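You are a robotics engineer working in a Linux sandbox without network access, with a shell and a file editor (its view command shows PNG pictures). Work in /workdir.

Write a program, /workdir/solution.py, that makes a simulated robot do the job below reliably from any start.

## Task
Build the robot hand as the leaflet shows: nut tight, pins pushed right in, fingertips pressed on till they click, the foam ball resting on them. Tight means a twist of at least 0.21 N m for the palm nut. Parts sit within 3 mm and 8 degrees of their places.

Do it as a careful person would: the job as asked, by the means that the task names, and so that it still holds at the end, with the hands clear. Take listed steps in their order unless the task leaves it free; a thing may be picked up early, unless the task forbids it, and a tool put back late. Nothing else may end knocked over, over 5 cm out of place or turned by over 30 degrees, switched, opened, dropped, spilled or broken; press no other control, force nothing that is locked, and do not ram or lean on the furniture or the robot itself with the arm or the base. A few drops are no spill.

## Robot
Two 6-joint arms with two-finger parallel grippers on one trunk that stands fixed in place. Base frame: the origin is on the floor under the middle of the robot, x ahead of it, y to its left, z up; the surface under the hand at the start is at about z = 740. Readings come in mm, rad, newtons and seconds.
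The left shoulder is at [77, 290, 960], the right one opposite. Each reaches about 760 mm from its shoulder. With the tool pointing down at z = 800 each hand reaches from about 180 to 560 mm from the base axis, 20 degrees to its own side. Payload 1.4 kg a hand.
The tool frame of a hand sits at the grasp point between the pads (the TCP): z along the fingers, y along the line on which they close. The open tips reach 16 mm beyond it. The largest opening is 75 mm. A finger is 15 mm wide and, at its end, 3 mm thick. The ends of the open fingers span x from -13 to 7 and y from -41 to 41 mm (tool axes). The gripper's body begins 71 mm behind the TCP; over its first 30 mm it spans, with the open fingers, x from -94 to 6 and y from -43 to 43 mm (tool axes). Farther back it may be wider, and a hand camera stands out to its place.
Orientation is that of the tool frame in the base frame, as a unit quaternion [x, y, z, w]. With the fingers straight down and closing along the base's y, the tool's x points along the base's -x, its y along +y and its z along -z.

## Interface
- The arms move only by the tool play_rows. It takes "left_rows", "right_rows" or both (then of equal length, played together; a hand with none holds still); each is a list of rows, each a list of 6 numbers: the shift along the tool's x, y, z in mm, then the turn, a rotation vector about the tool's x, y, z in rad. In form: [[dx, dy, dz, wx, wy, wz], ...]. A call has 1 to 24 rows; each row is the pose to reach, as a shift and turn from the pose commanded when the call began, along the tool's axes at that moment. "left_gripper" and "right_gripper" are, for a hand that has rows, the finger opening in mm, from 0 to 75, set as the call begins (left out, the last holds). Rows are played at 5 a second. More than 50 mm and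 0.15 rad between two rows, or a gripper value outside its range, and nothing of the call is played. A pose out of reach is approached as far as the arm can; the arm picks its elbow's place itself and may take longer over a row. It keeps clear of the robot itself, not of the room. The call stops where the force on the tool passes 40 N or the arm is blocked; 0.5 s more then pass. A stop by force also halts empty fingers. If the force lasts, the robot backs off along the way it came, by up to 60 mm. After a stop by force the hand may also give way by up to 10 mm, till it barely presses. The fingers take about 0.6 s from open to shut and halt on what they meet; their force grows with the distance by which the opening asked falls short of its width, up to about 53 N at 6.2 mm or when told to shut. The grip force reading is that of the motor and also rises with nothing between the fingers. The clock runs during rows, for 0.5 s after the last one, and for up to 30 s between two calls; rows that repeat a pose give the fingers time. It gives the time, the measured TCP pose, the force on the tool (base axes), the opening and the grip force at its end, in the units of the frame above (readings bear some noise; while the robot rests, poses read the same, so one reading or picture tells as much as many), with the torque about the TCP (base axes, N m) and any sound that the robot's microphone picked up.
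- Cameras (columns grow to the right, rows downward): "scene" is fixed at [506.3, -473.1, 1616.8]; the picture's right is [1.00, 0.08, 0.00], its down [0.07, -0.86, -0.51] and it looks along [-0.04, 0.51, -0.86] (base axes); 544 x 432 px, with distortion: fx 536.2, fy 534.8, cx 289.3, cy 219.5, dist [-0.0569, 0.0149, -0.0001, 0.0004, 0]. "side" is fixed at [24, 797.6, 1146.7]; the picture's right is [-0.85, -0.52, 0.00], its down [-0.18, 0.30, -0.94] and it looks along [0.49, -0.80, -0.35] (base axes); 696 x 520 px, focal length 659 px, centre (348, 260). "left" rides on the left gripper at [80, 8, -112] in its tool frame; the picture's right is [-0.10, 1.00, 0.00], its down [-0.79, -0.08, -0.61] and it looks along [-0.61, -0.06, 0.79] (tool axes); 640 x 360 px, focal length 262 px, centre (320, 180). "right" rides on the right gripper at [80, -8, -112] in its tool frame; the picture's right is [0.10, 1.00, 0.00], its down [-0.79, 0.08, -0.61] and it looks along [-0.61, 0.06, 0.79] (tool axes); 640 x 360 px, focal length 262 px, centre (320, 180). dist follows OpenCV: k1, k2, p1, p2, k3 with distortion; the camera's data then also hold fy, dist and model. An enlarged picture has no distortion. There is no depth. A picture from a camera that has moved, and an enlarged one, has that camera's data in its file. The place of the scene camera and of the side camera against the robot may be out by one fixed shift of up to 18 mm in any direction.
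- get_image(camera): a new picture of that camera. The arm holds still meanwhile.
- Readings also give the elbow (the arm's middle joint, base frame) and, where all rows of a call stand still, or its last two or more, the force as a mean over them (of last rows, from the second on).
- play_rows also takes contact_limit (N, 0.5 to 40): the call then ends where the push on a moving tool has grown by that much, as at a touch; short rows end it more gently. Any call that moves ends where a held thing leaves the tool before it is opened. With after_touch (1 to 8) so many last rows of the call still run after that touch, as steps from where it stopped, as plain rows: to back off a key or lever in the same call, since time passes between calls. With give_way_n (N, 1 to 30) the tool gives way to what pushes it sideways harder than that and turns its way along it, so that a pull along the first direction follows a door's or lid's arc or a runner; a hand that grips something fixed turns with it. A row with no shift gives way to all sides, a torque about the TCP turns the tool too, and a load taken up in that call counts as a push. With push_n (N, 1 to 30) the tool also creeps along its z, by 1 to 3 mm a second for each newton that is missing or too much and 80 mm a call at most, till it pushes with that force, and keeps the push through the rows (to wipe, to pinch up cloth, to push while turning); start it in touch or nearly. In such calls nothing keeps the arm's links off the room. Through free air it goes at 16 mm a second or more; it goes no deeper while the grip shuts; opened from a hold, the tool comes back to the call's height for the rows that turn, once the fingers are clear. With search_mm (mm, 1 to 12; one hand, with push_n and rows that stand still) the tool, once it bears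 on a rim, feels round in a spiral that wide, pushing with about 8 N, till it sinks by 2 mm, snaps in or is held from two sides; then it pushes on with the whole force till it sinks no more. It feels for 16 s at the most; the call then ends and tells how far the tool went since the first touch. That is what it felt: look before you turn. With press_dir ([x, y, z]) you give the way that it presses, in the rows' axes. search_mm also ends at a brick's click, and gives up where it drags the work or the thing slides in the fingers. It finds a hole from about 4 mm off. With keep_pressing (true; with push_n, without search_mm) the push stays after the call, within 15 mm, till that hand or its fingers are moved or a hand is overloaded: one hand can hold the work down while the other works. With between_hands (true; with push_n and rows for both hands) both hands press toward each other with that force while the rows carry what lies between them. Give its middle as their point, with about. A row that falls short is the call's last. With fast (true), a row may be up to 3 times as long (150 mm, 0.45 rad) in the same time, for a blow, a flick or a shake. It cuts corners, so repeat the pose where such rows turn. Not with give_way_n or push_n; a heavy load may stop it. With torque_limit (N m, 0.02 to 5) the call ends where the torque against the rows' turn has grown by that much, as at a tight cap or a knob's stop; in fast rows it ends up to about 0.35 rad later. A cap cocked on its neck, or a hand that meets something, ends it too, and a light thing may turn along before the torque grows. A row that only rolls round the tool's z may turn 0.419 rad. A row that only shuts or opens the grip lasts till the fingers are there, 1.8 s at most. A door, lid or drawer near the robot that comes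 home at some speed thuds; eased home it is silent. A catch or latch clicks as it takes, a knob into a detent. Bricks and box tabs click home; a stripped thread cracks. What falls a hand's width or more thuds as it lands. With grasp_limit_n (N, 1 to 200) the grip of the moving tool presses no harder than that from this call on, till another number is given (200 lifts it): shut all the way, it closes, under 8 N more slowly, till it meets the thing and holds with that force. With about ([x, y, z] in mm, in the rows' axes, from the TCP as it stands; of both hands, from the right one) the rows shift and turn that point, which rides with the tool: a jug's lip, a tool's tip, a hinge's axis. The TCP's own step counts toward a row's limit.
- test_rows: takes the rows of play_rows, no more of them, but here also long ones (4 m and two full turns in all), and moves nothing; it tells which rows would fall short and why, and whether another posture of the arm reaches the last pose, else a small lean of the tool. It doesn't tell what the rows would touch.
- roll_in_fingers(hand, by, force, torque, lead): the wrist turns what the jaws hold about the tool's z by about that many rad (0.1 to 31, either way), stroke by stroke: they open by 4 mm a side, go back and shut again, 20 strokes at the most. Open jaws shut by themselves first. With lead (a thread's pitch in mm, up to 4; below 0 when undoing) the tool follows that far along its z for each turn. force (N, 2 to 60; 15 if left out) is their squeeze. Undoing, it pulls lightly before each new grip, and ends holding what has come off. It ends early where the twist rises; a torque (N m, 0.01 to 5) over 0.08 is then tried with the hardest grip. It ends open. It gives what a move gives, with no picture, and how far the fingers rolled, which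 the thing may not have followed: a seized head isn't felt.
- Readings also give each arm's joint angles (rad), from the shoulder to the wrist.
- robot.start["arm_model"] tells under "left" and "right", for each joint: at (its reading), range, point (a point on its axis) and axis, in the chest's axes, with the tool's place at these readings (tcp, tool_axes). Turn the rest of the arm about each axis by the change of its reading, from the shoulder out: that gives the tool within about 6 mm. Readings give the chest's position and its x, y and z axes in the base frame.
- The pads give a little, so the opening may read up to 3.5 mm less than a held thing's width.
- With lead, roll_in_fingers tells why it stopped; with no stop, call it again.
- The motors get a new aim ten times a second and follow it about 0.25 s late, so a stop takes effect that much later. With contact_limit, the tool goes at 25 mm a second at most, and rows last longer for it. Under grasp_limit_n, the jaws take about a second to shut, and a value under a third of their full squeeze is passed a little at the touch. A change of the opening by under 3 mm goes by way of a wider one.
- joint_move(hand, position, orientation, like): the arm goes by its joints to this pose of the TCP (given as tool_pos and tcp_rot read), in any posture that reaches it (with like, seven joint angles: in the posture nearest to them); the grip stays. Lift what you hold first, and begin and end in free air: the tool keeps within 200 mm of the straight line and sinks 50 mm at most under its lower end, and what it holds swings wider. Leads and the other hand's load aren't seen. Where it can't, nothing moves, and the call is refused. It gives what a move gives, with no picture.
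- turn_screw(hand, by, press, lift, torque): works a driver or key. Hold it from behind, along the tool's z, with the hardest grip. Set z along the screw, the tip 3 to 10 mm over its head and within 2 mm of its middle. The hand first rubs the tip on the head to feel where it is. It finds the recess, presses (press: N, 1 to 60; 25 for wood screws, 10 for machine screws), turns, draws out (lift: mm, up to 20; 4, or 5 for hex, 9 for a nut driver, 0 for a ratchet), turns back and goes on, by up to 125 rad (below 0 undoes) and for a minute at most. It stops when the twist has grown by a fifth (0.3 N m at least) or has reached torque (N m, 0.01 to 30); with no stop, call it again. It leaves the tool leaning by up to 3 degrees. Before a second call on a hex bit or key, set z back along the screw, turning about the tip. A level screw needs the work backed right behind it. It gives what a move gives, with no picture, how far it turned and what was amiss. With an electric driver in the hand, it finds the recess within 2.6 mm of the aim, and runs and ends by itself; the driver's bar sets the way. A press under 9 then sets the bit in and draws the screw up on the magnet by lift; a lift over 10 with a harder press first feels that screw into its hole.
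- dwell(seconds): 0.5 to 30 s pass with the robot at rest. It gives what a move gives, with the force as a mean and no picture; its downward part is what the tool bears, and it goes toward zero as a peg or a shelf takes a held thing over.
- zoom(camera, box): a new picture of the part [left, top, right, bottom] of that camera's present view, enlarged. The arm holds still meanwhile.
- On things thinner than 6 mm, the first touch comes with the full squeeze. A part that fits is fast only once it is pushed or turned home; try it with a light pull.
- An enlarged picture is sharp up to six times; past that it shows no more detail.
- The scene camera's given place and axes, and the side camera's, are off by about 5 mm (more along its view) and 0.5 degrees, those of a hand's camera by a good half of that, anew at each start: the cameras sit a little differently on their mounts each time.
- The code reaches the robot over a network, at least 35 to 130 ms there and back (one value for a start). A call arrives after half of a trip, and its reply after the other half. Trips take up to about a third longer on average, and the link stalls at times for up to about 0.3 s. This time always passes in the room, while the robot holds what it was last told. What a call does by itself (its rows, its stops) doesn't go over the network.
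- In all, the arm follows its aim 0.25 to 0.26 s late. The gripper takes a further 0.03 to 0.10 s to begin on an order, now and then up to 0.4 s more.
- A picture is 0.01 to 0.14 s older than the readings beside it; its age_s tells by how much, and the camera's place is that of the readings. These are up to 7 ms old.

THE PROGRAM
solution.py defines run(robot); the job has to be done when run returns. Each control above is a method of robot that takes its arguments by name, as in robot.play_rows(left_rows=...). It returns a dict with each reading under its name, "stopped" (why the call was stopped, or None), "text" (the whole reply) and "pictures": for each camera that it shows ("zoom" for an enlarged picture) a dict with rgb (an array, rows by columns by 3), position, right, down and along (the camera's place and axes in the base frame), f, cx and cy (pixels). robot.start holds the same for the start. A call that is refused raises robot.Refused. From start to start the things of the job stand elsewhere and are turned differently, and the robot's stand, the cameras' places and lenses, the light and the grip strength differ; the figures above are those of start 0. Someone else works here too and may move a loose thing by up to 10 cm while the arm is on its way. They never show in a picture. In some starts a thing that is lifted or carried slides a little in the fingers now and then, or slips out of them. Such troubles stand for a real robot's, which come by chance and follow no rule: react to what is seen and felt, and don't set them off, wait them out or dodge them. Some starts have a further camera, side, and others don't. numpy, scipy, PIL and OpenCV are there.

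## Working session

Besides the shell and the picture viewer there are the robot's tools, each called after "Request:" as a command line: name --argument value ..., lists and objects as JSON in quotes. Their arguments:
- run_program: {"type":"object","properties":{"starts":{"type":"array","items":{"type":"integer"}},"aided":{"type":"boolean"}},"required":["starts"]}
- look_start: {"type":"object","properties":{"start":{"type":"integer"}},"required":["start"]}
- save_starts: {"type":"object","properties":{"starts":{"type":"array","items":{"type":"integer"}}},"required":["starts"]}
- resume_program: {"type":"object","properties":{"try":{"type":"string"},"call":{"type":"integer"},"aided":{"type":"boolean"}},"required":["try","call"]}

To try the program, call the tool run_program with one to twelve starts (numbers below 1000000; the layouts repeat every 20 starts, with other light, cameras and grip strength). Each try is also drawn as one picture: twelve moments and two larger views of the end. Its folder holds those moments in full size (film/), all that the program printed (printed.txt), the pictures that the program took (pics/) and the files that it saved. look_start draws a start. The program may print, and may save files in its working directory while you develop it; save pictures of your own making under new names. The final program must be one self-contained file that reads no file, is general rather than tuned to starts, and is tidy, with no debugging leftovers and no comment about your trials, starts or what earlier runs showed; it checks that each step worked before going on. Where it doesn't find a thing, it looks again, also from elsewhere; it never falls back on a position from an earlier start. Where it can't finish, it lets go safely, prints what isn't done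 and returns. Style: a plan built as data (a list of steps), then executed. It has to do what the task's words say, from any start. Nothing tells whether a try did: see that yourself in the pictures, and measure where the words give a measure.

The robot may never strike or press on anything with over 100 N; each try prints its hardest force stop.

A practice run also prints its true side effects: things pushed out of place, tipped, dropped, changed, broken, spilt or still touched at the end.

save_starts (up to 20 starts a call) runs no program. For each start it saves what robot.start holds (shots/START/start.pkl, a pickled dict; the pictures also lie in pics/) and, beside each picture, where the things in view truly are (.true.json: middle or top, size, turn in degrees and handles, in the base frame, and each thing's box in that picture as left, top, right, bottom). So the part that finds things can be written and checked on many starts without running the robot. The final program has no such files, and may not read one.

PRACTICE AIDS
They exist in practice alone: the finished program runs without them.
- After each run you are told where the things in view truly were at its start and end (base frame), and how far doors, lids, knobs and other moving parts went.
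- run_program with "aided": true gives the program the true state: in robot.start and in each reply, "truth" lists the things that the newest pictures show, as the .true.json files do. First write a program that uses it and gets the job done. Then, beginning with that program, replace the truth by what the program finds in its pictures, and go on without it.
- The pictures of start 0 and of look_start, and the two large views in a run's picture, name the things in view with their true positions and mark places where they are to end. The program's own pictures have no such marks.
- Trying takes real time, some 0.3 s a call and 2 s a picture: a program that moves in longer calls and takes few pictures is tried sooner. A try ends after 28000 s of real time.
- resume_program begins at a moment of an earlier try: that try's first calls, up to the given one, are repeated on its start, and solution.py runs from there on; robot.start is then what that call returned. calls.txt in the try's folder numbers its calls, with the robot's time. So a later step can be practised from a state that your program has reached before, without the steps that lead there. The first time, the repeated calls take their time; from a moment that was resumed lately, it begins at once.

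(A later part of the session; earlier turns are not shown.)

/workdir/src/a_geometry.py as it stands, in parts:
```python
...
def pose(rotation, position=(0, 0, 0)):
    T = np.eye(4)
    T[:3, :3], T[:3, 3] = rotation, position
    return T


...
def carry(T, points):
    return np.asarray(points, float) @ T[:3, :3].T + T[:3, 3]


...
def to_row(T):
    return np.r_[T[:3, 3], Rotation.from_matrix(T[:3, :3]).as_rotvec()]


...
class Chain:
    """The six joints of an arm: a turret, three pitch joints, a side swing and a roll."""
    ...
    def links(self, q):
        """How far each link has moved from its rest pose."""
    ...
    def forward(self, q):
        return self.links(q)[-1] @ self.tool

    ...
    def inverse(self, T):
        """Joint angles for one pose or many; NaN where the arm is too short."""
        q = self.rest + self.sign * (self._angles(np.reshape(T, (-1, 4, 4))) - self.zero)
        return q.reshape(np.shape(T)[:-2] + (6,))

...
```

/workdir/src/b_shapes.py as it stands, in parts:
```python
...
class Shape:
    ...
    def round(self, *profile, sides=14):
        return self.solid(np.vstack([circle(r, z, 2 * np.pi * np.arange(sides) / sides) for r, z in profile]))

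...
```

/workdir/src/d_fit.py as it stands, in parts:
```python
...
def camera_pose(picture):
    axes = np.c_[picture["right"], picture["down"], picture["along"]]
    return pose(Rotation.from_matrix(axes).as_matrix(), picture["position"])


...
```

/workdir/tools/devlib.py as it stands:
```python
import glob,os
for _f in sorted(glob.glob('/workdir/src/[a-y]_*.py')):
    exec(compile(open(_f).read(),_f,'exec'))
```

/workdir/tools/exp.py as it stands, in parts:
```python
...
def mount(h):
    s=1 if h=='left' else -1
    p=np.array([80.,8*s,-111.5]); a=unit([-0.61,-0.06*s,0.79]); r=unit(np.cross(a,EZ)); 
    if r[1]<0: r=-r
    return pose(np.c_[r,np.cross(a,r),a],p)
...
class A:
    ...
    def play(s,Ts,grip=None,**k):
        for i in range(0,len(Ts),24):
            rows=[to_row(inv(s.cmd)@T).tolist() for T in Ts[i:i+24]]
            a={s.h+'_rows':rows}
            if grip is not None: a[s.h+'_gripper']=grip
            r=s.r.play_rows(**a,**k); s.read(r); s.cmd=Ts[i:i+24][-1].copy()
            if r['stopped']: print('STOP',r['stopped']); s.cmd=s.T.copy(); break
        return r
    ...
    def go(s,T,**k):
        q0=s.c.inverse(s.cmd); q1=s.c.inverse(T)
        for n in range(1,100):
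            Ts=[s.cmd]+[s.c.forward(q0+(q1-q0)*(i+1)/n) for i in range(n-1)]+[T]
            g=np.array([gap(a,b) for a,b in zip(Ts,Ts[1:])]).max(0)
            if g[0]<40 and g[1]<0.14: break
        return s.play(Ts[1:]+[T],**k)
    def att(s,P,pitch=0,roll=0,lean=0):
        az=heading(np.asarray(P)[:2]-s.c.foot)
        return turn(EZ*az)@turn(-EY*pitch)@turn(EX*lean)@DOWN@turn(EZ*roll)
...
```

```bash
cd /workdir && cat tools/fit_base.py tools/fit_plate.py tools/fit_small.py tools/fit_finger.py tools/fit_jaw.py tools/kin3.py; ls v start0/pics pics | head -100
```

```text
from model_fit import *
def make(fr,fz,dr,dz,ch,cr,co,ci,cz,sr,sz,st,br,bz,bw,ciz,fb):
    s=Shape().round((fr,0),(fr,fz),sides=24).rings((fr,fz-.5),(fr,fb)).round((dr,fz),(dr,dz-ch),(dr-ch,dz),sides=24).rings((dr,fz),(dr,dz-ch)).flank((dr,fz),(dr,dz-ch))
    s.around(Shape().add(Shape().tube(ci,co,dz,cz-1).rings((ci,ciz),(co,cz),(co,dz)).flank((co,dz),(co,cz)),shift(cr)))
    s.lathe((sr,dz),(sr,sz-1.2)).rings((st,sz))
    s.around(Shape().add(Shape().rings((bw,bz)),turn(EZ*np.pi/6)@shift(br)),6)
    return s
P=dict(fr=61.8,fz=12,dr=46.3,dz=30,ch=2,cr=23,co=16.6,ci=13.45,cz=47.7,sr=4,sz=93,st=2.9,br=54.5,bz=13.5,bw=1.2,ciz=47,fb=1.5)
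sh=make(**P); obs=[]
for n in('008','013'):
    v=View(loadpic(f'runs/002_start0/pics/{n}_zoom')); T=slide(v,sh,[standing(560,70,-23*DEG)],reach=25)[0]; obs.append([v,T,stiffness(10,.5)])
for s in (4,16,14):
  log=pickle.load(open(f'runs/004_start{s}/log.pkl','rb'))
  for e in log:
    if e['tag']=='wrist base':
        t=things(e,'wrist base')[0]
        v=View(e['pic']); T0=standing(*t['centre'][:2],(t['yaw']+90)*DEG); f=init_hand(v,sh,T0,yaws=(-6,-3,0,3,6)); print(round(f.score,2),end=' ')
        if f.score>.5: obs.append([v,f.T,stiffness(10,5)])
sh=bundle(make,P,obs,[k for k in P if k not in('cr','dz')],iters=6,reach=1.5)
print(obs[0][1][:3,3],obs[1][1][:3,3])
from model_fit import *
def make(t,w,x0,x1,h,hr,mr,cr,ix,iy,xm,pz,pr,kw,kz0,kz1,kt,hub,w2,wi):
    a=Shape().solid(corners((0,x1),(-w2,w2),(0,t))).solid(corners((x0,x1),(-w,w),(t,h)))
    xi=np.sqrt(hub**2-wi**2)
    for z in (0,t): a.line((xi,-wi,z),(x1,-w2,z),(x1,w2,z),(xi,wi,z))
    a.line((x0,-w,h),(x1,-w,h),(x1,w,h),(x0,w,h),closed=True).line((xm-ix,-iy,h),(xm+ix,-iy,h),(xm+ix,iy,h),(xm-ix,iy,h),closed=True)
    for x in(x0,x1):
        for y in(-w,w): a.line((x,y,t),(x,y,h))
    a.add(Shape().rings((mr,t)),shift(cr))
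    a.add(Shape().rings((pr,w)),shift(xm,0,pz)@turn(EX*np.pi/2))
    a.line((xm-kw,w+kt,kz0),(xm+kw,w+kt,kz0),(xm+kw,w+kt,kz1),(xm-kw,w+kt,kz1),closed=True)
    return Shape().around(a).rings((hr,t))
P=dict(t=7,w=13.5,x0=39,x1=68,h=31,hr=4.5,mr=4,cr=23,ix=9,iy=8,xm=54,pz=19,pr=4,kw=7.5,kz0=11,kz1=26,kt=1.5,hub=18,w2=13.5,wi=13.5)
sh=make(**P); obs=[]
def T_of(t): return standing(*t['centre'][:2],(t['yaw']+90)*DEG)@shift(-11.3)
v=View(loadpic(f'runs/002_start0/pics/009_zoom')); T=slide(v,sh,[T_of(dict(centre=[326,248],yaw=83))],reach=25)[0]; obs.append([v,T,stiffness(10,.5)])
log=pickle.load(open(f'runs/004_start4/log.pkl','rb'))
for e in log:
    if e['tag']=='plate':
        v=View(e['pic']); f=init_hand(v,sh,T_of(things(e,'plate')[0]),yaws=(-6,-3,0,3,6)); print(round(f.score,2),end=' ')
        obs.append([v,f.T,stiffness(10,5)])
sh=bundle(make,P,obs,[k for k in P if k not in('cr','hub')],iters=12,reach=2.5)
mont([draw(o[0],[(sh,o[1])],up=u) for o,u in zip(obs[:4],[1.5,2.4,2.4,2.4,2,2])],'v/a.png',2)
from model_fit import *
log=pickle.load(open(f'runs/004_start4/log.pkl','rb')); ims=[]
def doit(make,P,fixed,side,tag,T_of,k=0,reach=1.5,yaws=(0,)):
    sh=make(**P); obs=[]
    for n,t in side:
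        v=View(loadpic(f'runs/002_start0/pics/{n}_zoom')); T=slide(v,sh,[T_of(t)],reach=15,grain=.6)[0]; obs.append([v,T,stiffness(3,.5)])
    for e in log:
        if e['tag']==tag:
            v=View(e['pic']); f=init_hand(v,sh,T_of(things(log[0],tag)[k]),reach=25,grain=.8,yaws=yaws); print(round(f.score,2),end=' ')
            obs.append([v,f.T,stiffness(10,5)])
    sh=bundle(make,P,obs,[k for k in P if k not in fixed],iters=12,reach=reach)
    for o in obs[:1]+obs[-3:]: ims.append(draw(o[0],[(sh,o[1])],up=8/o[0].scale(o[1][:3,3])))
def motor(r,h,b0,b1,g0,br,sr,sh,st,c,tc):
    return Shape().lathe((r,c),(r,h-tc)).rings((r,c),(br,b0),(br,b1),(r,g0),(r,h-tc),(sr,h),(st,sh)).lathe((sr,h),(sr,sh-1.3),(st,sh))
doit(motor,dict(r=12.5,h=42,b0=20,b1=27,g0=30,br=12.8,sr=3,sh=49,st=1.8,c=.8,tc=.5),['sh'],[('011',dict(centre=[309,103])),('012',dict(centre=[538,376]))],'motor',lambda t:standing(*t['centre'][:2]))
def nut(r,h,hr,c,tc,tr):
    return Shape().lathe((r,c),(r,h-tc)).rings((r,c),(tr,h-tc),(hr,h))
doit(nut,dict(r=14,h=14,hr=4.4,c=.8,tc=.5,tr=13.7),['h'],[('012',dict(centre=[418,434]))],'nut',lambda t:standing(*t['centre'][:2]))
def pin(R,h,r,L,c,tr):
    a=np.arange(6)*np.pi/3; s=Shape().solid(np.vstack([circle(R,z,a) for z in(-h,0)]))
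    for z in(-h,0): s.line(*circle(R,z,a),closed=True)
    for p,q in zip(circle(R,-h,a),circle(R,0,a)): s.line(p,q)
    return Shape().add(s.lathe((r,0),(r,L-c),(tr,L)).rings((tr,L)),turn(EY*np.pi/2)@turn(EZ*np.pi/2))
doit(pin,dict(R=9.2,h=18,r=3,L=26,c=1.5,tr=1.5),[],[('011',dict(centre=[338,3],yaw=-55)),('011',dict(centre=[290,-61],yaw=-111)),('011',dict(centre=[314,-139],yaw=-114))],'pin',lambda t:standing(*t['centre'][:2],(t['yaw']+90)*DEG,748)@shift(-4),k=1,yaws=(-5,0,5),reach=2.5)
def tip(r,z,h,c):
    a=np.linspace(0,np.pi/2*.97,9)
    return Shape().lathe((r,c),*zip(r*np.cos(a),z+(h-z)*np.sin(a))).rings((r,c))
doit(tip,dict(r=8,z=13,h=21,c=0.0),['c'],[('011',dict(centre=[442,-119])),('011',dict(centre=[328,-187])),('008',dict(centre=[536,-41])),('010',dict(centre=[442,-119]))],'none',lambda t:standing(*t['centre'][:2]))
mont(ims,'v/a.png',4)
from model_fit import *
def make(w,tx,tz,ex,ez,e2x,e2z,ax,top,bx,bz,cx,dx,dz,px,pr,pz,rx,rz,rr,tz2):
    out=[(tx,0),(tx,tz),(ex,ez),(e2x,e2z),(ax,top),(bx,top),(bx,bz),(cx,bz),(dx,dz),(-tx,tz2),(-tx,0)]
    s=Shape()
    for y in(-w,w): s.line(*[(x,y,z) for x,z in out],closed=True)
    for x,z in out: s.line((x,-w,z),(x,w,z))
    for idx in((0,1,9,10),(1,2,8,9),(2,3,4,5,6,7,8)): s.solid([(out[i][0],y,out[i][1]) for i in idx for y in(-w,w)])
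    s.add(Shape().lathe((pr,top),(pr,pz-1)).rings((pr,top),(pr-1,pz)),shift(px))
    s.add(Shape().rings((rr,-w-.3),(rr,w+.3)),shift(rx,0,rz)@turn(EX*np.pi/2))
    return s
P=dict(w=6.5,tx=7,tz=27,ex=19,ez=58,e2x=17,e2z=64,ax=-27,top=87,bx=-43,bz=79,cx=-35,dx=3,dz=56,px=-36,pr=3,pz=95,rx=12,rz=59,rr=5,tz2=28)
sh=make(**P); obs=[]
def T_of(t): return standing(*t['centre'][:2],t['yaw']*DEG,795.4)@turn(-EY*2*DEG)@shift(12,0,-47.5)
def hold(T): return Shape().add(Shape().solid(corners((-13,13),(-13,13),(0,21))),T)
fs=[dict(centre=c,yaw=10) for c in([526,-141],[536,-200],[546,-259])]
for n,t in(('010',fs[0]),('014',fs[2]),('014',fs[1])):
    v=View(loadpic(f'runs/002_start0/pics/{n}_zoom')); T=slide(v,sh,[T_of(t)],[hold(T_of(t))],reach=10)[0]; obs.append([v,T,stiffness(3,.5),[hold(T)]])
log=pickle.load(open(f'runs/004_start4/log.pkl','rb'))
for e in log:
    if e['tag']=='robot finger':
        T=T_of(things(log[0],'robot finger')[2]); v=View(e['pic']); f=init_hand(v,Shape().add(sh).solid(corners((-13,13),(-13,13),(-1,21))),T,yaws=(-3,0,3),reach=25,W=stiffness(5,2)); print(round(f.score,2),end=' ')
        obs.append([v,f.T,stiffness(5,3),[hold(f.T)]])
sh=bundle(make,P,obs,[k for k in P if k not in('pz',)],iters=16,reach=3)
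mont([draw(o[0],[(sh,o[1])],up=6/o[0].scale(o[1][:3,3]),screens=o[3]) for o in obs],'v/b.png',3)
from model_fit import *
np.set_printoptions(suppress=True,linewidth=200,precision=2)
def jaw(zt,x0,x1,x2,yi2,yo0,z1,yo1,z2,yo2,b0,b1,zb1,yb1,b2,zb2,yb2,zi,yb0,xo1,xo2):
    fi=[(x0,0,zt),(x1,0,zi),(x2,yi2,-52)]; fo=[(x0,yo0,zt),(xo1,yo1,z1),(xo2,yo2,z2)]; bi=[(b0,yb0,zt),(b1,yb1,zb1),(b2,yb2,zb2)]
    s=Shape().line(*fi).line(*fo).line(fi[0],*bi).line(fi[0],fo[0])
    s.solid(fi[:2]+fo[:2]+bi[:2]+[(b0,yo0,zt),(b1,yo1*.8,zb1)]).solid(fi[1:]+fo[1:]+bi[1:]+[(b2,14,zb2),(b1,yo1*.8,zb1),(b2,yi2,-52),(b2,yo2,-52)])
    return s
MIR=np.diag([1.,-1,1,1])
def both(j,w): return Shape().add(j,shift(0,w/2)).add(j,shift(0,-w/2)@MIR)
P=dict(zt=10,x0=4,x1=4,x2=4,yi2=2,yo0=2.5,z1=-12,yo1=8,z2=-47,yo2=21,b0=-7,b1=-26,zb1=-10,yb1=0,b2=-48,zb2=-30,yb2=1,zi=-8,yb0=0,xo1=4,xo2=4)
obs=[]
for s in (4,14):
    log=pickle.load(open(f'runs/005_start{s}/log.pkl','rb'))
    for e in log:
        if e['tag'] in('own','ownzoom'): obs.append([View(e['pic'],mount(e['hand'])),(s,e['hand']),e['w'],stiffness(2,.2)])
for e in pickle.load(open(f'runs/006_start14/log.pkl','rb')):
    if e['tag']=='jaw': obs.append([View(e['pic'],inv(e['T'])@camera_pose(e['pic'])),len(obs),e['w'],stiffness(10,2)])
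for s in range(20):
    st=pickle.load(open(f'shots/{s}/start.pkl','rb'))
    for h in('left','right'): obs.append([View(st['pictures'][h],mount(h)),(s,h),75,stiffness(2,.2)])
Ts={}; j=jaw(**P)
for v,k,w,W in obs:
    if k not in Ts: Ts[k]=slide(v,both(j,w),[EYE],reach=8 if isinstance(k,tuple) else 15)[0]
free=[k for k in P if k not in('zb1','zb2')]; orig=devlib.spread; P0=dict(P)
for it in range(30):
    rec=[]
    def r1(l): a=orig(l); rec.append(a); return a
    devlib.spread=r1; j=jaw(**P); alt=[]
    for k in free:
        q=iter(rec); devlib.spread=lambda l:next(q); alt.append(jaw(**{**P,k:P[k]+0.01}))
    devlib.spread=orig
    keys=list(Ts); n=len(free); N=n+6*len(keys); H=np.zeros((N,N)); g=np.zeros(N); H[:n,:n]=np.eye(n)/4; g[:n]=[(P0[k]-P[k])/25 for k in free]; rr=4*.9**it+.5; sc=[]; done=set(); cache={}
    for v,k,w,W in obs:
        w=round(w); T=Ts[k]
        if w not in cache: cache[w]=both(j,w),[both(a,w).outline(EZ)[0] for a in alt]
        sh,pts=cache[w]; tr=Trace(v,sh,T); s=v.scale(T[:3,3]); tr.seek(max(3,rr*s*1.3)); blur=max(1,rr*s*.5); m,t=tr.misses(T,blur); J=tr.slopes(T); sc.append(t.mean())
        K=np.array([((p[tr.kept]-tr.points)*J[:,:3]).sum(1)/.01 for p in pts]).T; o=n+6*keys.index(k); idx=np.r_[:n,o:o+6]; Jx=np.c_[K,J]; wt=t/(blur*1.5)**2
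        H[np.ix_(idx,idx)]+=Jx.T@(Jx*wt[:,None]); g[idx]+=Jx.T@(m*wt)
        if k not in done: done.add(k); H[o:o+6,o:o+6]+=W; g[o:o+6]+=W@to_row(inv(T))
    d=np.linalg.solve(H,g)
    for k,x in zip(free,d): P[k]+=x
    for i,k in enumerate(keys): Ts[k]=Ts[k]@from_row(d[n+6*i:n+6*i+6])
print({k:round(float(v),2) for k,v in P.items()}); print(np.array(sc))
r=np.array([to_row(T) for k,T in Ts.items() if isinstance(k,tuple)]); r[:,3:]/=DEG; print(r.mean(0),r.std(0))
for k in [(s,h) for s in(4,16,14,18) for h in('left','right')]:
    M=mount(k[1]); r=to_row(inv(M)@inv(Ts[k])@M); print(k,r[:3],r[3:]/DEG)
mont([draw(v,[(both(j,w),Ts[k])],up=u) for (v,k,w,W),u in zip([obs[i] for i in(0,3,5,24,25,26)],[1.5,1.5,1.5,1.3,1.3,1.3])],'v/a.png',3)
exec(open('/workdir/tools/kin2.py').read().split('for (s,h)')[0])
MJ={(4,'left'):[-4.18,.72,-1.8,.26,-.16,.27],(4,'right'):[-3.06,3.58,-3.59,.07,.07,.24],(16,'left'):[2.72,.07,-2.95,-.11,.02,0],(16,'right'):[.24,.57,1.35,-.1,-.23,-.17],(14,'left'):[.8,4.13,-2.37,-.26,.08,-.04],(14,'right'):[.82,2.54,.63,.07,.22,.34],(18,'left'):[1.88,.9,1.86,-.07,0,0],(18,'right'):[-.13,1.42,-3.93,-.08,0,-.06]}
ext={'none':{},'sag':{'sag':[1e-6,.002,.003,.02,.02,1e-6]},'foot':{'foot':[5,5,5,1e-6,1e-6,1e-6]},'foot6':{'foot':[5,5,5,.01,.01,1e-6]},'gain':{'gain':[.02]*6},'len':{'len':[3]*6},'back':{'back':[.005]*6},'sag+gain':{'sag':[1e-6,.002,.003,.02,.02,1e-6],'gain':[.02]*6},'sag+len':{'sag':[1e-6,.002,.003,.02,.02,1e-6],'len':[3]*6},'sag+foot':{'sag':[1e-6,.002,.003,.02,.02,1e-6],'foot':[5,5,5,.01,.01,1e-6]},'all':{'sag':[1e-6,.002,.003,.02,.02,1e-6],'foot':[5,5,5,.01,.01,1e-6],'back':[.005]*6}}
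for name,E in ext.items():
  out=[]
  for (s,h),obs in D.items():
    st=pickle.load(open(f'shots/{s}/start.pkl','rb')); c=Chain(st['arm_model'][h],np.array([0,0,960.])); M=mount(h); mj=np.array(MJ[s,h])*[1,1,1,DEG,DEG,DEG]
    qs=[c.inverse(o[1]@inv(M)) for o in obs]; G=[grav(c,q) for q in qs]; dq=np.sign(np.diff([c.rest]+qs,axis=0)); qm=np.mean(qs,0)
    sig=np.r_[[.1]*6,[.7]*3,[.002]*3,.3,.3,.005,np.concatenate([E.get(k,[1e-7]*6) for k in('sag','foot','gain','len','back')])]; act=sig>2e-6
    def res(y,raw=False):
        x=np.zeros(len(sig)); x[act]=y*sig[act]; r=[]
        for q,g,d,o in zip(qs,G,dq,obs):
            qq=q+x[:6]+x[15:21]*g+x[27:33]*(q-qm)+x[39:45]*d; L=c.links(qq); T=L[-1]@c.tool
            T[:3,3]+=L[1][:3,:3]@unit(c.points[2]-c.points[1])*x[33]+L[2][:3,:3]@unit(c.points[3]-c.points[2])*x[34]+L[3][:3,2]*x[35]+T[:3,:3]@x[36:39]
            r.append(to_row(inv(o[2])@o[4]@standing(*x[12:15],0)@inv(o[4])@shift(*c.points[0])@from_row(x[21:27])@shift(*-c.points[0])@T@M@from_row(mj+x[6:12])))
        if raw: return np.array(r),x
        return np.r_[(np.array(r)/[.4,.4,.4,.002,.002,.002]).ravel(),y]
    f=least_squares(res,np.zeros(act.sum()),method='lm'); r,x=res(f.x,True); out.append(2*f.cost)
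    if name in('all',): print(s,h,'sag',x[15:21]/DEG,'foot',x[21:24],x[24:26]/DEG,'back',x[39:]/DEG,r[:,:3].std(0))
  print(name,np.round(out),round(sum(out)))
pics:

start0/pics:
000_left.json
000_left.png
000_right.json
000_right.png
000_scene.json
000_scene.png
000_side.json
000_side.png

v:
a.png
b.png
c.png
```

View /workdir/start0/pics/000_scene.png

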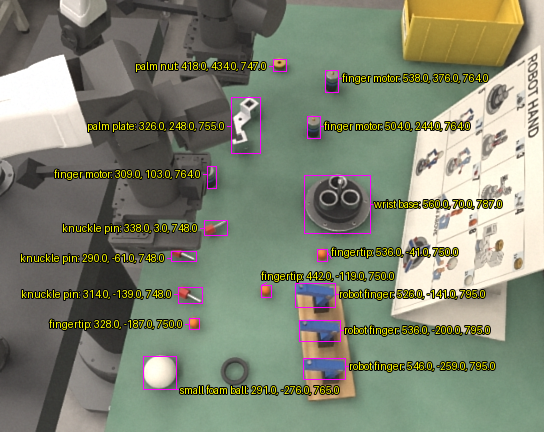

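View /workdir/start0/pics/000_left.png

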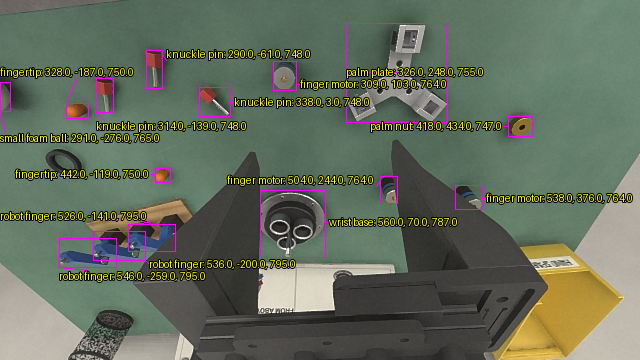

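```bash
cd /workdir && export OMP_NUM_THREADS=1 && cat tools/kin2.py | head -30; cat solution.py; cat > tools/stiff.py <<'E'
import sys; sys.path.insert(0,'tools')
from exp import *
np.set_printoptions(suppress=True,linewidth=200,precision=3)
import glob
for f in sorted(glob.glob('runs/00[46]*/log.pkl')):
  s=int(f.split('start')[1].split('/')[0]); st=pickle.load(open(f'shots/{s}/start.pkl','rb'))
  log=pickle.load(open(f,'rb'))
  for h in('left','right'):
    c=Chain(st['arm_model'][h],np.array([0,0,960.])); D=[];Tq=[]
    for e in log:
        if e['hand']!=h: continue
        q=c.inverse(e['T']); L=c.links(q); p=e['T'][:3,3]
        J=np.array([np.r_[np.cross(l[:3,:3]@a,p-carry(l,o))/1000,l[:3,:3]@a] for l,a,o in zip(L,c.axes,c.points)])
        D.append(c.inverse(e['cmd'])-e['q']); Tq.append(J@np.r_[e['read'][h+'_wrist_force'],e['read'][h+'_torque']])
    if len(D)<5: continue
    D=np.array(D);Tq=np.array(Tq)
    print(f,h,len(D),'K',np.array([np.polyfit(D[:,i],Tq[:,i],1)[0] for i in range(6)]),'r',np.array([np.corrcoef(D[:,i],Tq[:,i])[0,1] for i in range(6)]),'sd',D.std(0)/DEG)
E
python tools/stiff.py
```

```text
from model_fit import *
np.set_printoptions(suppress=True,linewidth=200,precision=2)
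D=pickle.load(open('kin.pkl','rb'))
def grav(c,q):
    L=c.links(q); P=[carry(T,p) for T,p in zip(L,c.points)]; Ax=[T[:3,:3]@a for T,a in zip(L,c.axes)]; tool=L[-1]@c.tool
    ms=[(1,(P[1]+P[2])/2,1.3),(2,(P[2]+P[3])/2,0.9),(3,(P[3]+P[4])/2,.45),(4,P[5],.35),(5,carry(tool,[-44,0,-95]),.6)]
    return np.array([sum(np.cross(p-P[j],[0,0,-9.8*m])@Ax[j] for k,p,m in ms if k>=j) for j in range(6)])/1000
for (s,h),obs in D.items():
    st=pickle.load(open(f'shots/{s}/start.pkl','rb')); c=Chain(st['arm_model'][h],np.array([0,0,960.])); M=mount(h)
    qs=[c.inverse(o[1]@inv(M)) for o in obs]; G=[grav(c,q) for q in qs]
    for sag in (1e-5,.02):
        def res(x,raw=False):
            r=[to_row(inv(o[2])@o[4]@standing(*x[12:15],0)@inv(o[4])@c.forward(q+x[:6]+x[15:21]*g)@M@from_row(x[6:12])) for q,g,o in zip(qs,G,obs)]
            if raw: return np.array(r)
            return np.r_[(np.array(r)/[.4,.4,.4,.002,.002,.002]).ravel(),x/([.1]*6+[2]*3+[.005]*3+[.3,.3,.005]+[sag]*6)]
        x=least_squares(res,np.zeros(21),x_scale=[.1]*6+[2]*3+[.005]*3+[.3,.3,.005]+[sag]*6).x; r=res(x,True)
        print(s,h,len(obs),'off',x[:6]/DEG,'mount',x[6:9],x[9:12]/DEG,'sag',x[15:]/DEG,'rms',r[:,:3].std(0),r[:,3:].std(0)/DEG)
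print(G[0])
import sys; sys.path.insert(0,'/workdir/tools')
from exp import *
def run(robot):
    log=[]; L=A(robot,'left',log); R=A(robot,'right',log); st=robot.start
    def at(a,P,**k):
        T=a.att(P,**k); T[:3,3]=P; return T
    if st['truth'][0]['centre'][0]==353:
        R.go(at(R,[300,-400,900.]))
        off=np.array([1.81,0.07,-0.29,-0.07,3.,-6.72])*DEG
        cm=lambda T:L.c.forward(L.c.inverse(T)-off)
        T=at(L,[353,124,900.]); L.go(cm(T),grip=40); T[2,3]=815; L.line(cm(T)); 
        r=L.play([L.cmd],grip=0); print(L.w,r['left_gripper_force'])
        def show(): 
            p=L.pic('stud'); print(L.T[:3,3],L.cmd[:3,3].round(1),L.F,L.w,things(log[-1],'base'))
        for i in range(3):
            T[2,3]+=13; r=L.line(cm(T),step=5); show()
        T=T@turn(EZ*-.9); T[0,3]+=50; T[1,3]+=30; L.line(cm(T),step=5); show()
        T[2,3]-=39; L.line(cm(T),step=4); show(); L.play([L.cmd],grip=40); T[2,3]=900; L.line(cm(T)); show()
    else:
        for roll in (-1.6,0,1.6):
            R.go(at(R,[380,-250,860.],roll=roll),grip=40)
            R.pic('grip',boxat(st['pictures']['side'],carry(R.T,[-10,0,-110]),170),cam='side')
            R.pic('jaw',boxat(st['pictures']['side'],carry(R.T,[-35,0,-30]),65),cam='side')
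    pickle.dump(log,open('log.pkl','wb'))
runs/004_start14/log.pkl left 28 K [ -4.005  14.935 -28.498   9.919   0.328  -0.311] r [-0.074  0.404 -0.612  0.399  0.018 -0.023] sd [0.171 0.264 0.34  0.283 0.314 0.153]
runs/004_start14/log.pkl right 20 K [-55.972  22.344 -93.855  42.626   8.583  -9.956] r [-0.541  0.682 -0.82   0.378  0.594 -0.499] sd [0.15  0.435 0.284 0.228 0.334 0.179]
runs/004_start16/log.pkl left 28 K [ -2.049  -2.242 -20.909  23.18   -4.391   2.981] r [-0.049 -0.104 -0.387  0.448 -0.173  0.264] sd [0.173 0.371 0.343 0.25  0.226 0.237]
runs/004_start16/log.pkl right 20 K [ 13.385  26.38  -19.25   10.757  -4.482 -23.544] r [ 0.155  0.504 -0.537  0.225 -0.229 -0.691] sd [0.156 0.371 0.687 0.355 0.323 0.132]
runs/004_start18/log.pkl left 28 K [-5.33   2.507 -6.308 11.261 -3.654 -3.471] r [-0.102  0.106 -0.123  0.322 -0.251 -0.248] sd [0.182 0.319 0.328 0.252 0.292 0.143]
runs/004_start18/log.pkl right 20 K [ -5.357  21.404 -41.634  24.962  -7.186  -2.564] r [-0.056  0.372 -0.76   0.598 -0.344 -0.085] sd [0.159 0.377 0.518 0.491 0.302 0.123]
runs/004_start4/log.pkl left 39 K [ -7.075   7.508 -21.891  11.531   3.121  -1.317] r [-0.122  0.329 -0.476  0.297  0.186 -0.182] sd [0.232 0.399 0.408 0.287 0.37  0.291]
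runs/004_start4/log.pkl right 29 K [ -9.368  -7.907 -11.947  14.352   5.032  -2.319] r [-0.122 -0.214 -0.197  0.331  0.355 -0.259] sd [0.177 0.492 0.401 0.371 0.343 0.253]
runs/006_start14/log.pkl right 6 K [ -56.713  -29.011  169.182 -298.276   30.096    0.085] r [-0.872 -0.254  0.609 -0.985  0.569  0.009] sd [0.153 0.084 0.12  0.073 0.081 0.303]
runs/006_start4/log.pkl left 6 K [-73.138 -86.77  -62.056  -7.557 -14.468  -4.236] r [-0.767 -0.928 -0.844 -0.725 -0.809 -0.253] sd [0.186 1.22  0.851 1.827 0.472 0.136]
```

```bash
cd /workdir && export OMP_NUM_THREADS=1 && cat > solution.py <<'E'
import sys; sys.path.insert(0,'/workdir/tools')
from exp import *
np.set_printoptions(suppress=True,linewidth=200,precision=2)
def run(robot):
    log=[]; L=A(robot,'left',log); c=L.c; rec=[]
    T=L.att([350,100,900.]); T[:3,3]=[350,100,900.]; L.go(T,grip=40); q0=c.inverse(T)
    def step(tag,qs):
        L.play([c.forward(q) for q in qs]); rec.append((tag,qs[-1]-q0,c.inverse(L.T)-q0,L.q-q0,L.T[:3,3]-T[:3,3],L.F,L.last['left_torque']))
    for k in list(range(0,10))+list(range(10,-10,-1))+list(range(-10,1)): step('ramp',[q0+k*.1*DEG])
    for k in range(10): step('still',[q0])
    s=np.ones(6)*DEG
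    for k in range(10): step('back',[q0-s,q0-s,q0-.4*s,q0])
    for k in range(10): step('dither',[q0+s*a*(-1)**k for a in(.8,-.65,.5,-.4,.3,-.2,.1,0)])
    for k in range(10): step('long',[q0]*8)
    pickle.dump(rec,open('rec.pkl','wb'))
E
python - <<'E'
import sys; sys.path.insert(0,'/workdir/tools')
from exp import *
np.set_printoptions(suppress=True,linewidth=200,precision=3)
R=[]
for s in range(20):
    st=pickle.load(open(f'/workdir/shots/{s}/start.pkl','rb'))
    for h in('left','right'):
        T=pose(Rotation.from_quat(st[h+'_tcp_rot']).as_matrix(),st[h+'_tool_pos']); R.append(np.r_[to_row(inv(mount(h))@inv(T)@camera_pose(st['pictures'][h])),st['pictures'][h]['f']])
print(np.mean(R,0),np.std(R,0)); print(st.keys()); print(st['chest position'],st['chest axes'])
E
```

```text
[ -0.031  -0.034  -0.099   0.001  -0.     -0.    261.7  ] [0.533 0.593 0.471 0.001 0.001 0.001 0.   ]
dict_keys(['stopped', 'text', 'clock', 'left_tool_pos', 'left_tcp_rot', 'left_wrist_force', 'left_torque', 'left_grip_width', 'left_gripper_force', 'left_joint angles', 'left_elbow', 'right_tool_pos', 'right_tcp_rot', 'right_wrist_force', 'right_torque', 'right_grip_width', 'right_gripper_force', 'right_joint angles', 'right_elbow', 'chest position', 'chest axes', 'pictures', 'arm_model'])
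[0.0, 0.0, 960.1] [[1.0, -0.0004, 0.0], [0.0004, 1.0, 0.0], [0.0, 0.0, 1.0]]
```

Request:
run_program --starts '[4,14]'

```text
start 4: the program ran to its end; ended at 100 s after 82 calls; force stops 0; side effects: none; picture: runs/007_start4/film.png
truly, at the start (base frame, mm): wrist base middle [353.0, 124.0, 787.0], turned 102.0 degrees; palm plate middle [491.0, 371.0, 755.0], turned 117.0 degrees; finger motor middle [416.0, 241.0, 764.0], turned 164.0 degrees; robot finger middle [562.0, -21.0, 795.0], turned 11.0 degrees; knuckle pin middle [320.0, 9.0, 748.0], turned -76.0 degrees; finger motor middle [296.0, 371.0, 764.0], turned -61.0 degrees; robot finger middle [573.0, -80.0, 795.0], turned 11.0 degrees; knuckle pin middle [379.0, -36.0, 748.0], turned -89.0 degrees; finger motor middle [612.0, 396.0, 764.0], turned -89.0 degrees; robot finger middle [584.0, -139.0, 795.0], turned 11.0 degrees; knuckle pin middle [345.0, -98.0, 748.0], turned -94.0 degrees; small foam ball middle [479.0, -163.0, 765.0], turned 101.0 degrees; fingertip middle [475.0, 87.0, 750.0], turned 110.0 degrees; fingertip middle [456.0, -17.0, 750.0], turned -66.0 degrees; fingertip middle [492.0, -77.0, 750.0], turned 79.0 degrees; palm nut middle [507.0, 184.0, 747.0], turned 173.0 degrees
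truly, at the end (base frame, mm): wrist base middle [353.0, 124.0, 787.0], turned 102.0 degrees; palm plate middle [491.0, 371.0, 755.0], turned 117.0 degrees; finger motor middle [416.0, 241.0, 764.0], turned 164.0 degrees; robot finger middle [562.0, -21.0, 795.0], turned 11.0 degrees; knuckle pin middle [320.0, 9.0, 748.0], turned -76.0 degrees; finger motor middle [296.0, 371.0, 764.0], turned -61.0 degrees; robot finger middle [573.0, -80.0, 795.0], turned 11.0 degrees; knuckle pin middle [379.0, -36.0, 748.0], turned -89.0 degrees; finger motor middle [612.0, 396.0, 764.0], turned -89.0 degrees; robot finger middle [584.0, -139.0, 795.0], turned 11.0 degrees; knuckle pin middle [345.0, -98.0, 748.0], turned -94.0 degrees; small foam ball middle [479.0, -163.0, 765.0], turned 101.0 degrees; fingertip middle [475.0, 87.0, 750.0], turned 110.0 degrees; fingertip middle [456.0, -17.0, 750.0], turned -66.0 degrees; fingertip middle [492.0, -77.0, 750.0], turned 79.0 degrees; palm nut middle [507.0, 184.0, 747.0], turned 173.0 degrees

start 14: the program ran to its end; ended at 100 s after 82 calls; force stops 0; side effects: none; picture: runs/007_start14/film.png
truly, at the start (base frame, mm): wrist base middle [363.0, 145.0, 787.0], turned 104.0 degrees; palm plate middle [560.0, 486.0, 755.0], turned 95.0 degrees; finger motor middle [423.0, 366.0, 764.0], turned 37.0 degrees; robot finger middle [544.0, 82.0, 795.0], turned 24.0 degrees; knuckle pin middle [336.0, 24.0, 748.0], turned -72.0 degrees; finger motor middle [321.0, 433.0, 764.0], turned -163.0 degrees; robot finger middle [568.0, 27.0, 795.0], turned 24.0 degrees; knuckle pin middle [408.0, 21.0, 748.0], turned -107.0 degrees; finger motor middle [402.0, 461.0, 764.0], turned -170.0 degrees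; robot finger middle [593.0, -28.0, 795.0], turned 24.0 degrees; knuckle pin middle [317.0, -88.0, 748.0], turned -66.0 degrees; small foam ball middle [350.0, -274.0, 765.0], turned 68.0 degrees; fingertip middle [469.0, -6.0, 750.0], turned -109.0 degrees; fingertip middle [422.0, -39.0, 750.0], turned -101.0 degrees; fingertip middle [481.0, -125.0, 750.0], turned -32.0 degrees; palm nut middle [506.0, 304.0, 747.0], turned 147.0 degrees
truly, at the end (base frame, mm): wrist base middle [363.0, 145.0, 787.0], turned 104.0 degrees; palm plate middle [560.0, 486.0, 755.0], turned 95.0 degrees; finger motor middle [423.0, 366.0, 764.0], turned 37.0 degrees; robot finger middle [544.0, 82.0, 795.0], turned 24.0 degrees; knuckle pin middle [336.0, 24.0, 748.0], turned -72.0 degrees; finger motor middle [321.0, 433.0, 764.0], turned -163.0 degrees; robot finger middle [568.0, 27.0, 795.0], turned 24.0 degrees; knuckle pin middle [408.0, 21.0, 748.0], turned -107.0 degrees; finger motor middle [402.0, 461.0, 764.0], turned -170.0 degrees; robot finger middle [593.0, -28.0, 795.0], turned 24.0 degrees; knuckle pin middle [317.0, -88.0, 748.0], turned -66.0 degrees; small foam ball middle [350.0, -274.0, 765.0], turned 68.0 degrees; fingertip middle [469.0, -6.0, 750.0], turned -109.0 degrees; fingertip middle [422.0, -39.0, 750.0], turned -101.0 degrees; fingertip middle [481.0, -125.0, 750.0], turned -32.0 degrees; palm nut middle [506.0, 304.0, 747.0], turned 147.0 degrees
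```

```bash
cd /workdir && python - <<'E'
import pickle,numpy as np
np.set_printoptions(suppress=True,linewidth=200,precision=2)
D=np.pi/180
for s in (4,14):
    rec=pickle.load(open(f'runs/007_start{s}/rec.pkl','rb'))
    if s==4:
      for r in rec[:41:2]: print(r[0],round(r[1][0]/D,1),r[3]/D,r[4],r[5])
    for tag in('still','back','dither','long'):
        a=[r for r in rec if r[0]==tag]; print(tag,np.mean([r[3] for r in a],0)/D,np.std([r[3] for r in a],0)/D,np.mean([r[4] for r in a],0),np.std([r[4] for r in a],0),np.std([r[5] for r in a],0))
E
```

```text
ramp 0.0 [-0.1  -0.39  0.37 -0.12  0.01  0.29] [-0.9  0.5  0.2] [-0.8  0.2 -0.2]
ramp 0.2 [ 0.19 -0.27  0.65 -0.01  0.12  0.41] [-3.3  0.7 -1. ] [-2.   2.2  0.1]
ramp 0.4 [ 0.19 -0.16  0.77 -0.01  0.12  0.29] [-3.9  1.1 -1.7] [1.  0.2 0.4]
ramp 0.6 [0.31 0.01 0.88 0.28 0.18 0.41] [-5.5  2.3 -3.1] [-0.1  0.1 -0.5]
ramp 0.8 [0.59 0.24 1.   0.68 0.3  0.7 ] [-8.4  1.9 -4.1] [-0.6  0.3  0.3]
ramp 1.0 [0.94 0.81 1.   1.08 0.7  0.98] [-11.1   2.4  -7. ] [-1.4  1.6  0.2]
ramp 0.8 [0.71 0.81 0.77 0.97 0.7  0.92] [-9.4  2.7 -7. ] [-1.5  0.  -0.1]
ramp 0.6 [0.59 0.81 0.77 0.57 0.58 0.81] [-7.5  2.3 -6.9] [-0.5 -1.   0.7]
ramp 0.4 [0.42 0.81 0.48 0.57 0.53 0.58] [-5.3  1.7 -5.8] [-1.5  0.  -0.9]
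ramp 0.2 [0.31 0.64 0.19 0.39 0.3  0.52] [-3.5  1.  -3.6] [-1.5  0.1 -0.4]
ramp 0.0 [0.31 0.41 0.08 0.11 0.18 0.52] [-1.8 -0.5 -2.7] [-2.4  0.8 -0.1]
ramp -0.2 [ 0.02  0.13 -0.15 -0.01  0.12  0.29] [ 0.3 -0.4 -0.3] [-1.6  0.1 -0.6]
ramp -0.4 [-0.1  -0.27 -0.44 -0.29  0.01 -0.28] [ 3.5 -1.3  3. ] [ 1.8 -1.3  0.1]
ramp -0.6 [-0.5  -0.68 -0.32 -0.58 -0.62 -0.57] [ 4.8 -1.3  4.6] [ 2.5 -2.7  0.3]
ramp -0.8 [-0.5  -0.56 -0.61 -0.41 -0.51 -0.57] [ 6.2 -1.5  5.7] [ 0.3  0.2 -0.4]
ramp -1.0 [-0.67 -0.79 -0.84 -0.81 -0.79 -0.79] [ 8.4 -2.2  7.4] [ 0.7  0.  -0.7]
ramp -0.8 [-0.61 -0.85 -0.61 -0.58 -0.68 -0.79] [ 6.9 -1.9  6.6] [0.1 0.1 0.1]
ramp -0.6 [-0.61 -0.85 -0.44 -0.69 -0.68 -0.68] [ 6.1 -1.5  5.9] [ 0.3 -0.3  0.1]
ramp -0.4 [-0.5  -0.79 -0.32 -0.52 -0.68 -0.57] [ 5.2 -1.7  5.6] [ 0.6 -0.4 -0.8]
ramp -0.2 [-0.38 -0.68  0.08 -0.29 -0.51 -0.57] [2.5 0.2 3.4] [ 2.6 -1.  -0.4]
ramp 0.0 [-0.21 -0.16 -0.15  0.11 -0.28 -0.51] [0.7 0.4 1.4] [ 1.  -0.3  1.7]
still [-0.21 -0.16 -0.15  0.17 -0.28 -0.39] [0. 0. 0. 0. 0. 0.] [0.39 0.21 1.3 ] [0.03 0.03 0.  ] [0.32 0.52 0.52]
back [-0.16 -0.48  0.1  -0.3  -0.09 -0.15] [0.12 0.07 0.13 0.13 0.08 0.14] [ 1.39 -0.11  2.22] [0.54 0.45 0.58] [0.62 0.6  0.78]
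dither [ 0.   -0.06  0.06  0.13 -0.07 -0.06] [0.11 0.14 0.19 0.15 0.07 0.1 ] [-0.76  0.25  0.14] [0.65 0.57 0.88] [1.29 0.83 0.49]
long [-0.    0.01 -0.32  0.39 -0.1  -0.11] [0.05 0.   0.   0.   0.   0.  ] [ 0.   -0.05  1.3 ] [0.   0.05 0.  ] [0.43 0.45 0.7 ]
still [-0.21 -0.45 -0.05 -0.29 -0.27 -0.17] [0. 0. 0. 0. 0. 0.] [ 1.65 -0.88  2.53] [0.05 0.04 0.06] [0.41 0.44 0.47]
back [-0.16 -0.43 -0.04 -0.24 -0.09 -0.23] [0.07 0.05 0.12 0.07 0.1  0.14] [ 1.81 -0.1   2.4 ] [0.42 0.76 0.46] [0.9  0.7  0.63]
dither [-0.05 -0.02  0.05 -0.04  0.09  0.02] [0.06 0.09 0.11 0.09 0.06 0.09] [ 0.03  0.46 -0.18] [0.37 0.27 0.61] [0.9  0.79 0.47]
long [ 0.02  0.01  0.08 -0.12  0.13  0.12] [0.   0.   0.03 0.   0.   0.  ] [ 0.11  0.17 -0.61] [0.08 0.06 0.07] [0.41 0.56 0.49]
```

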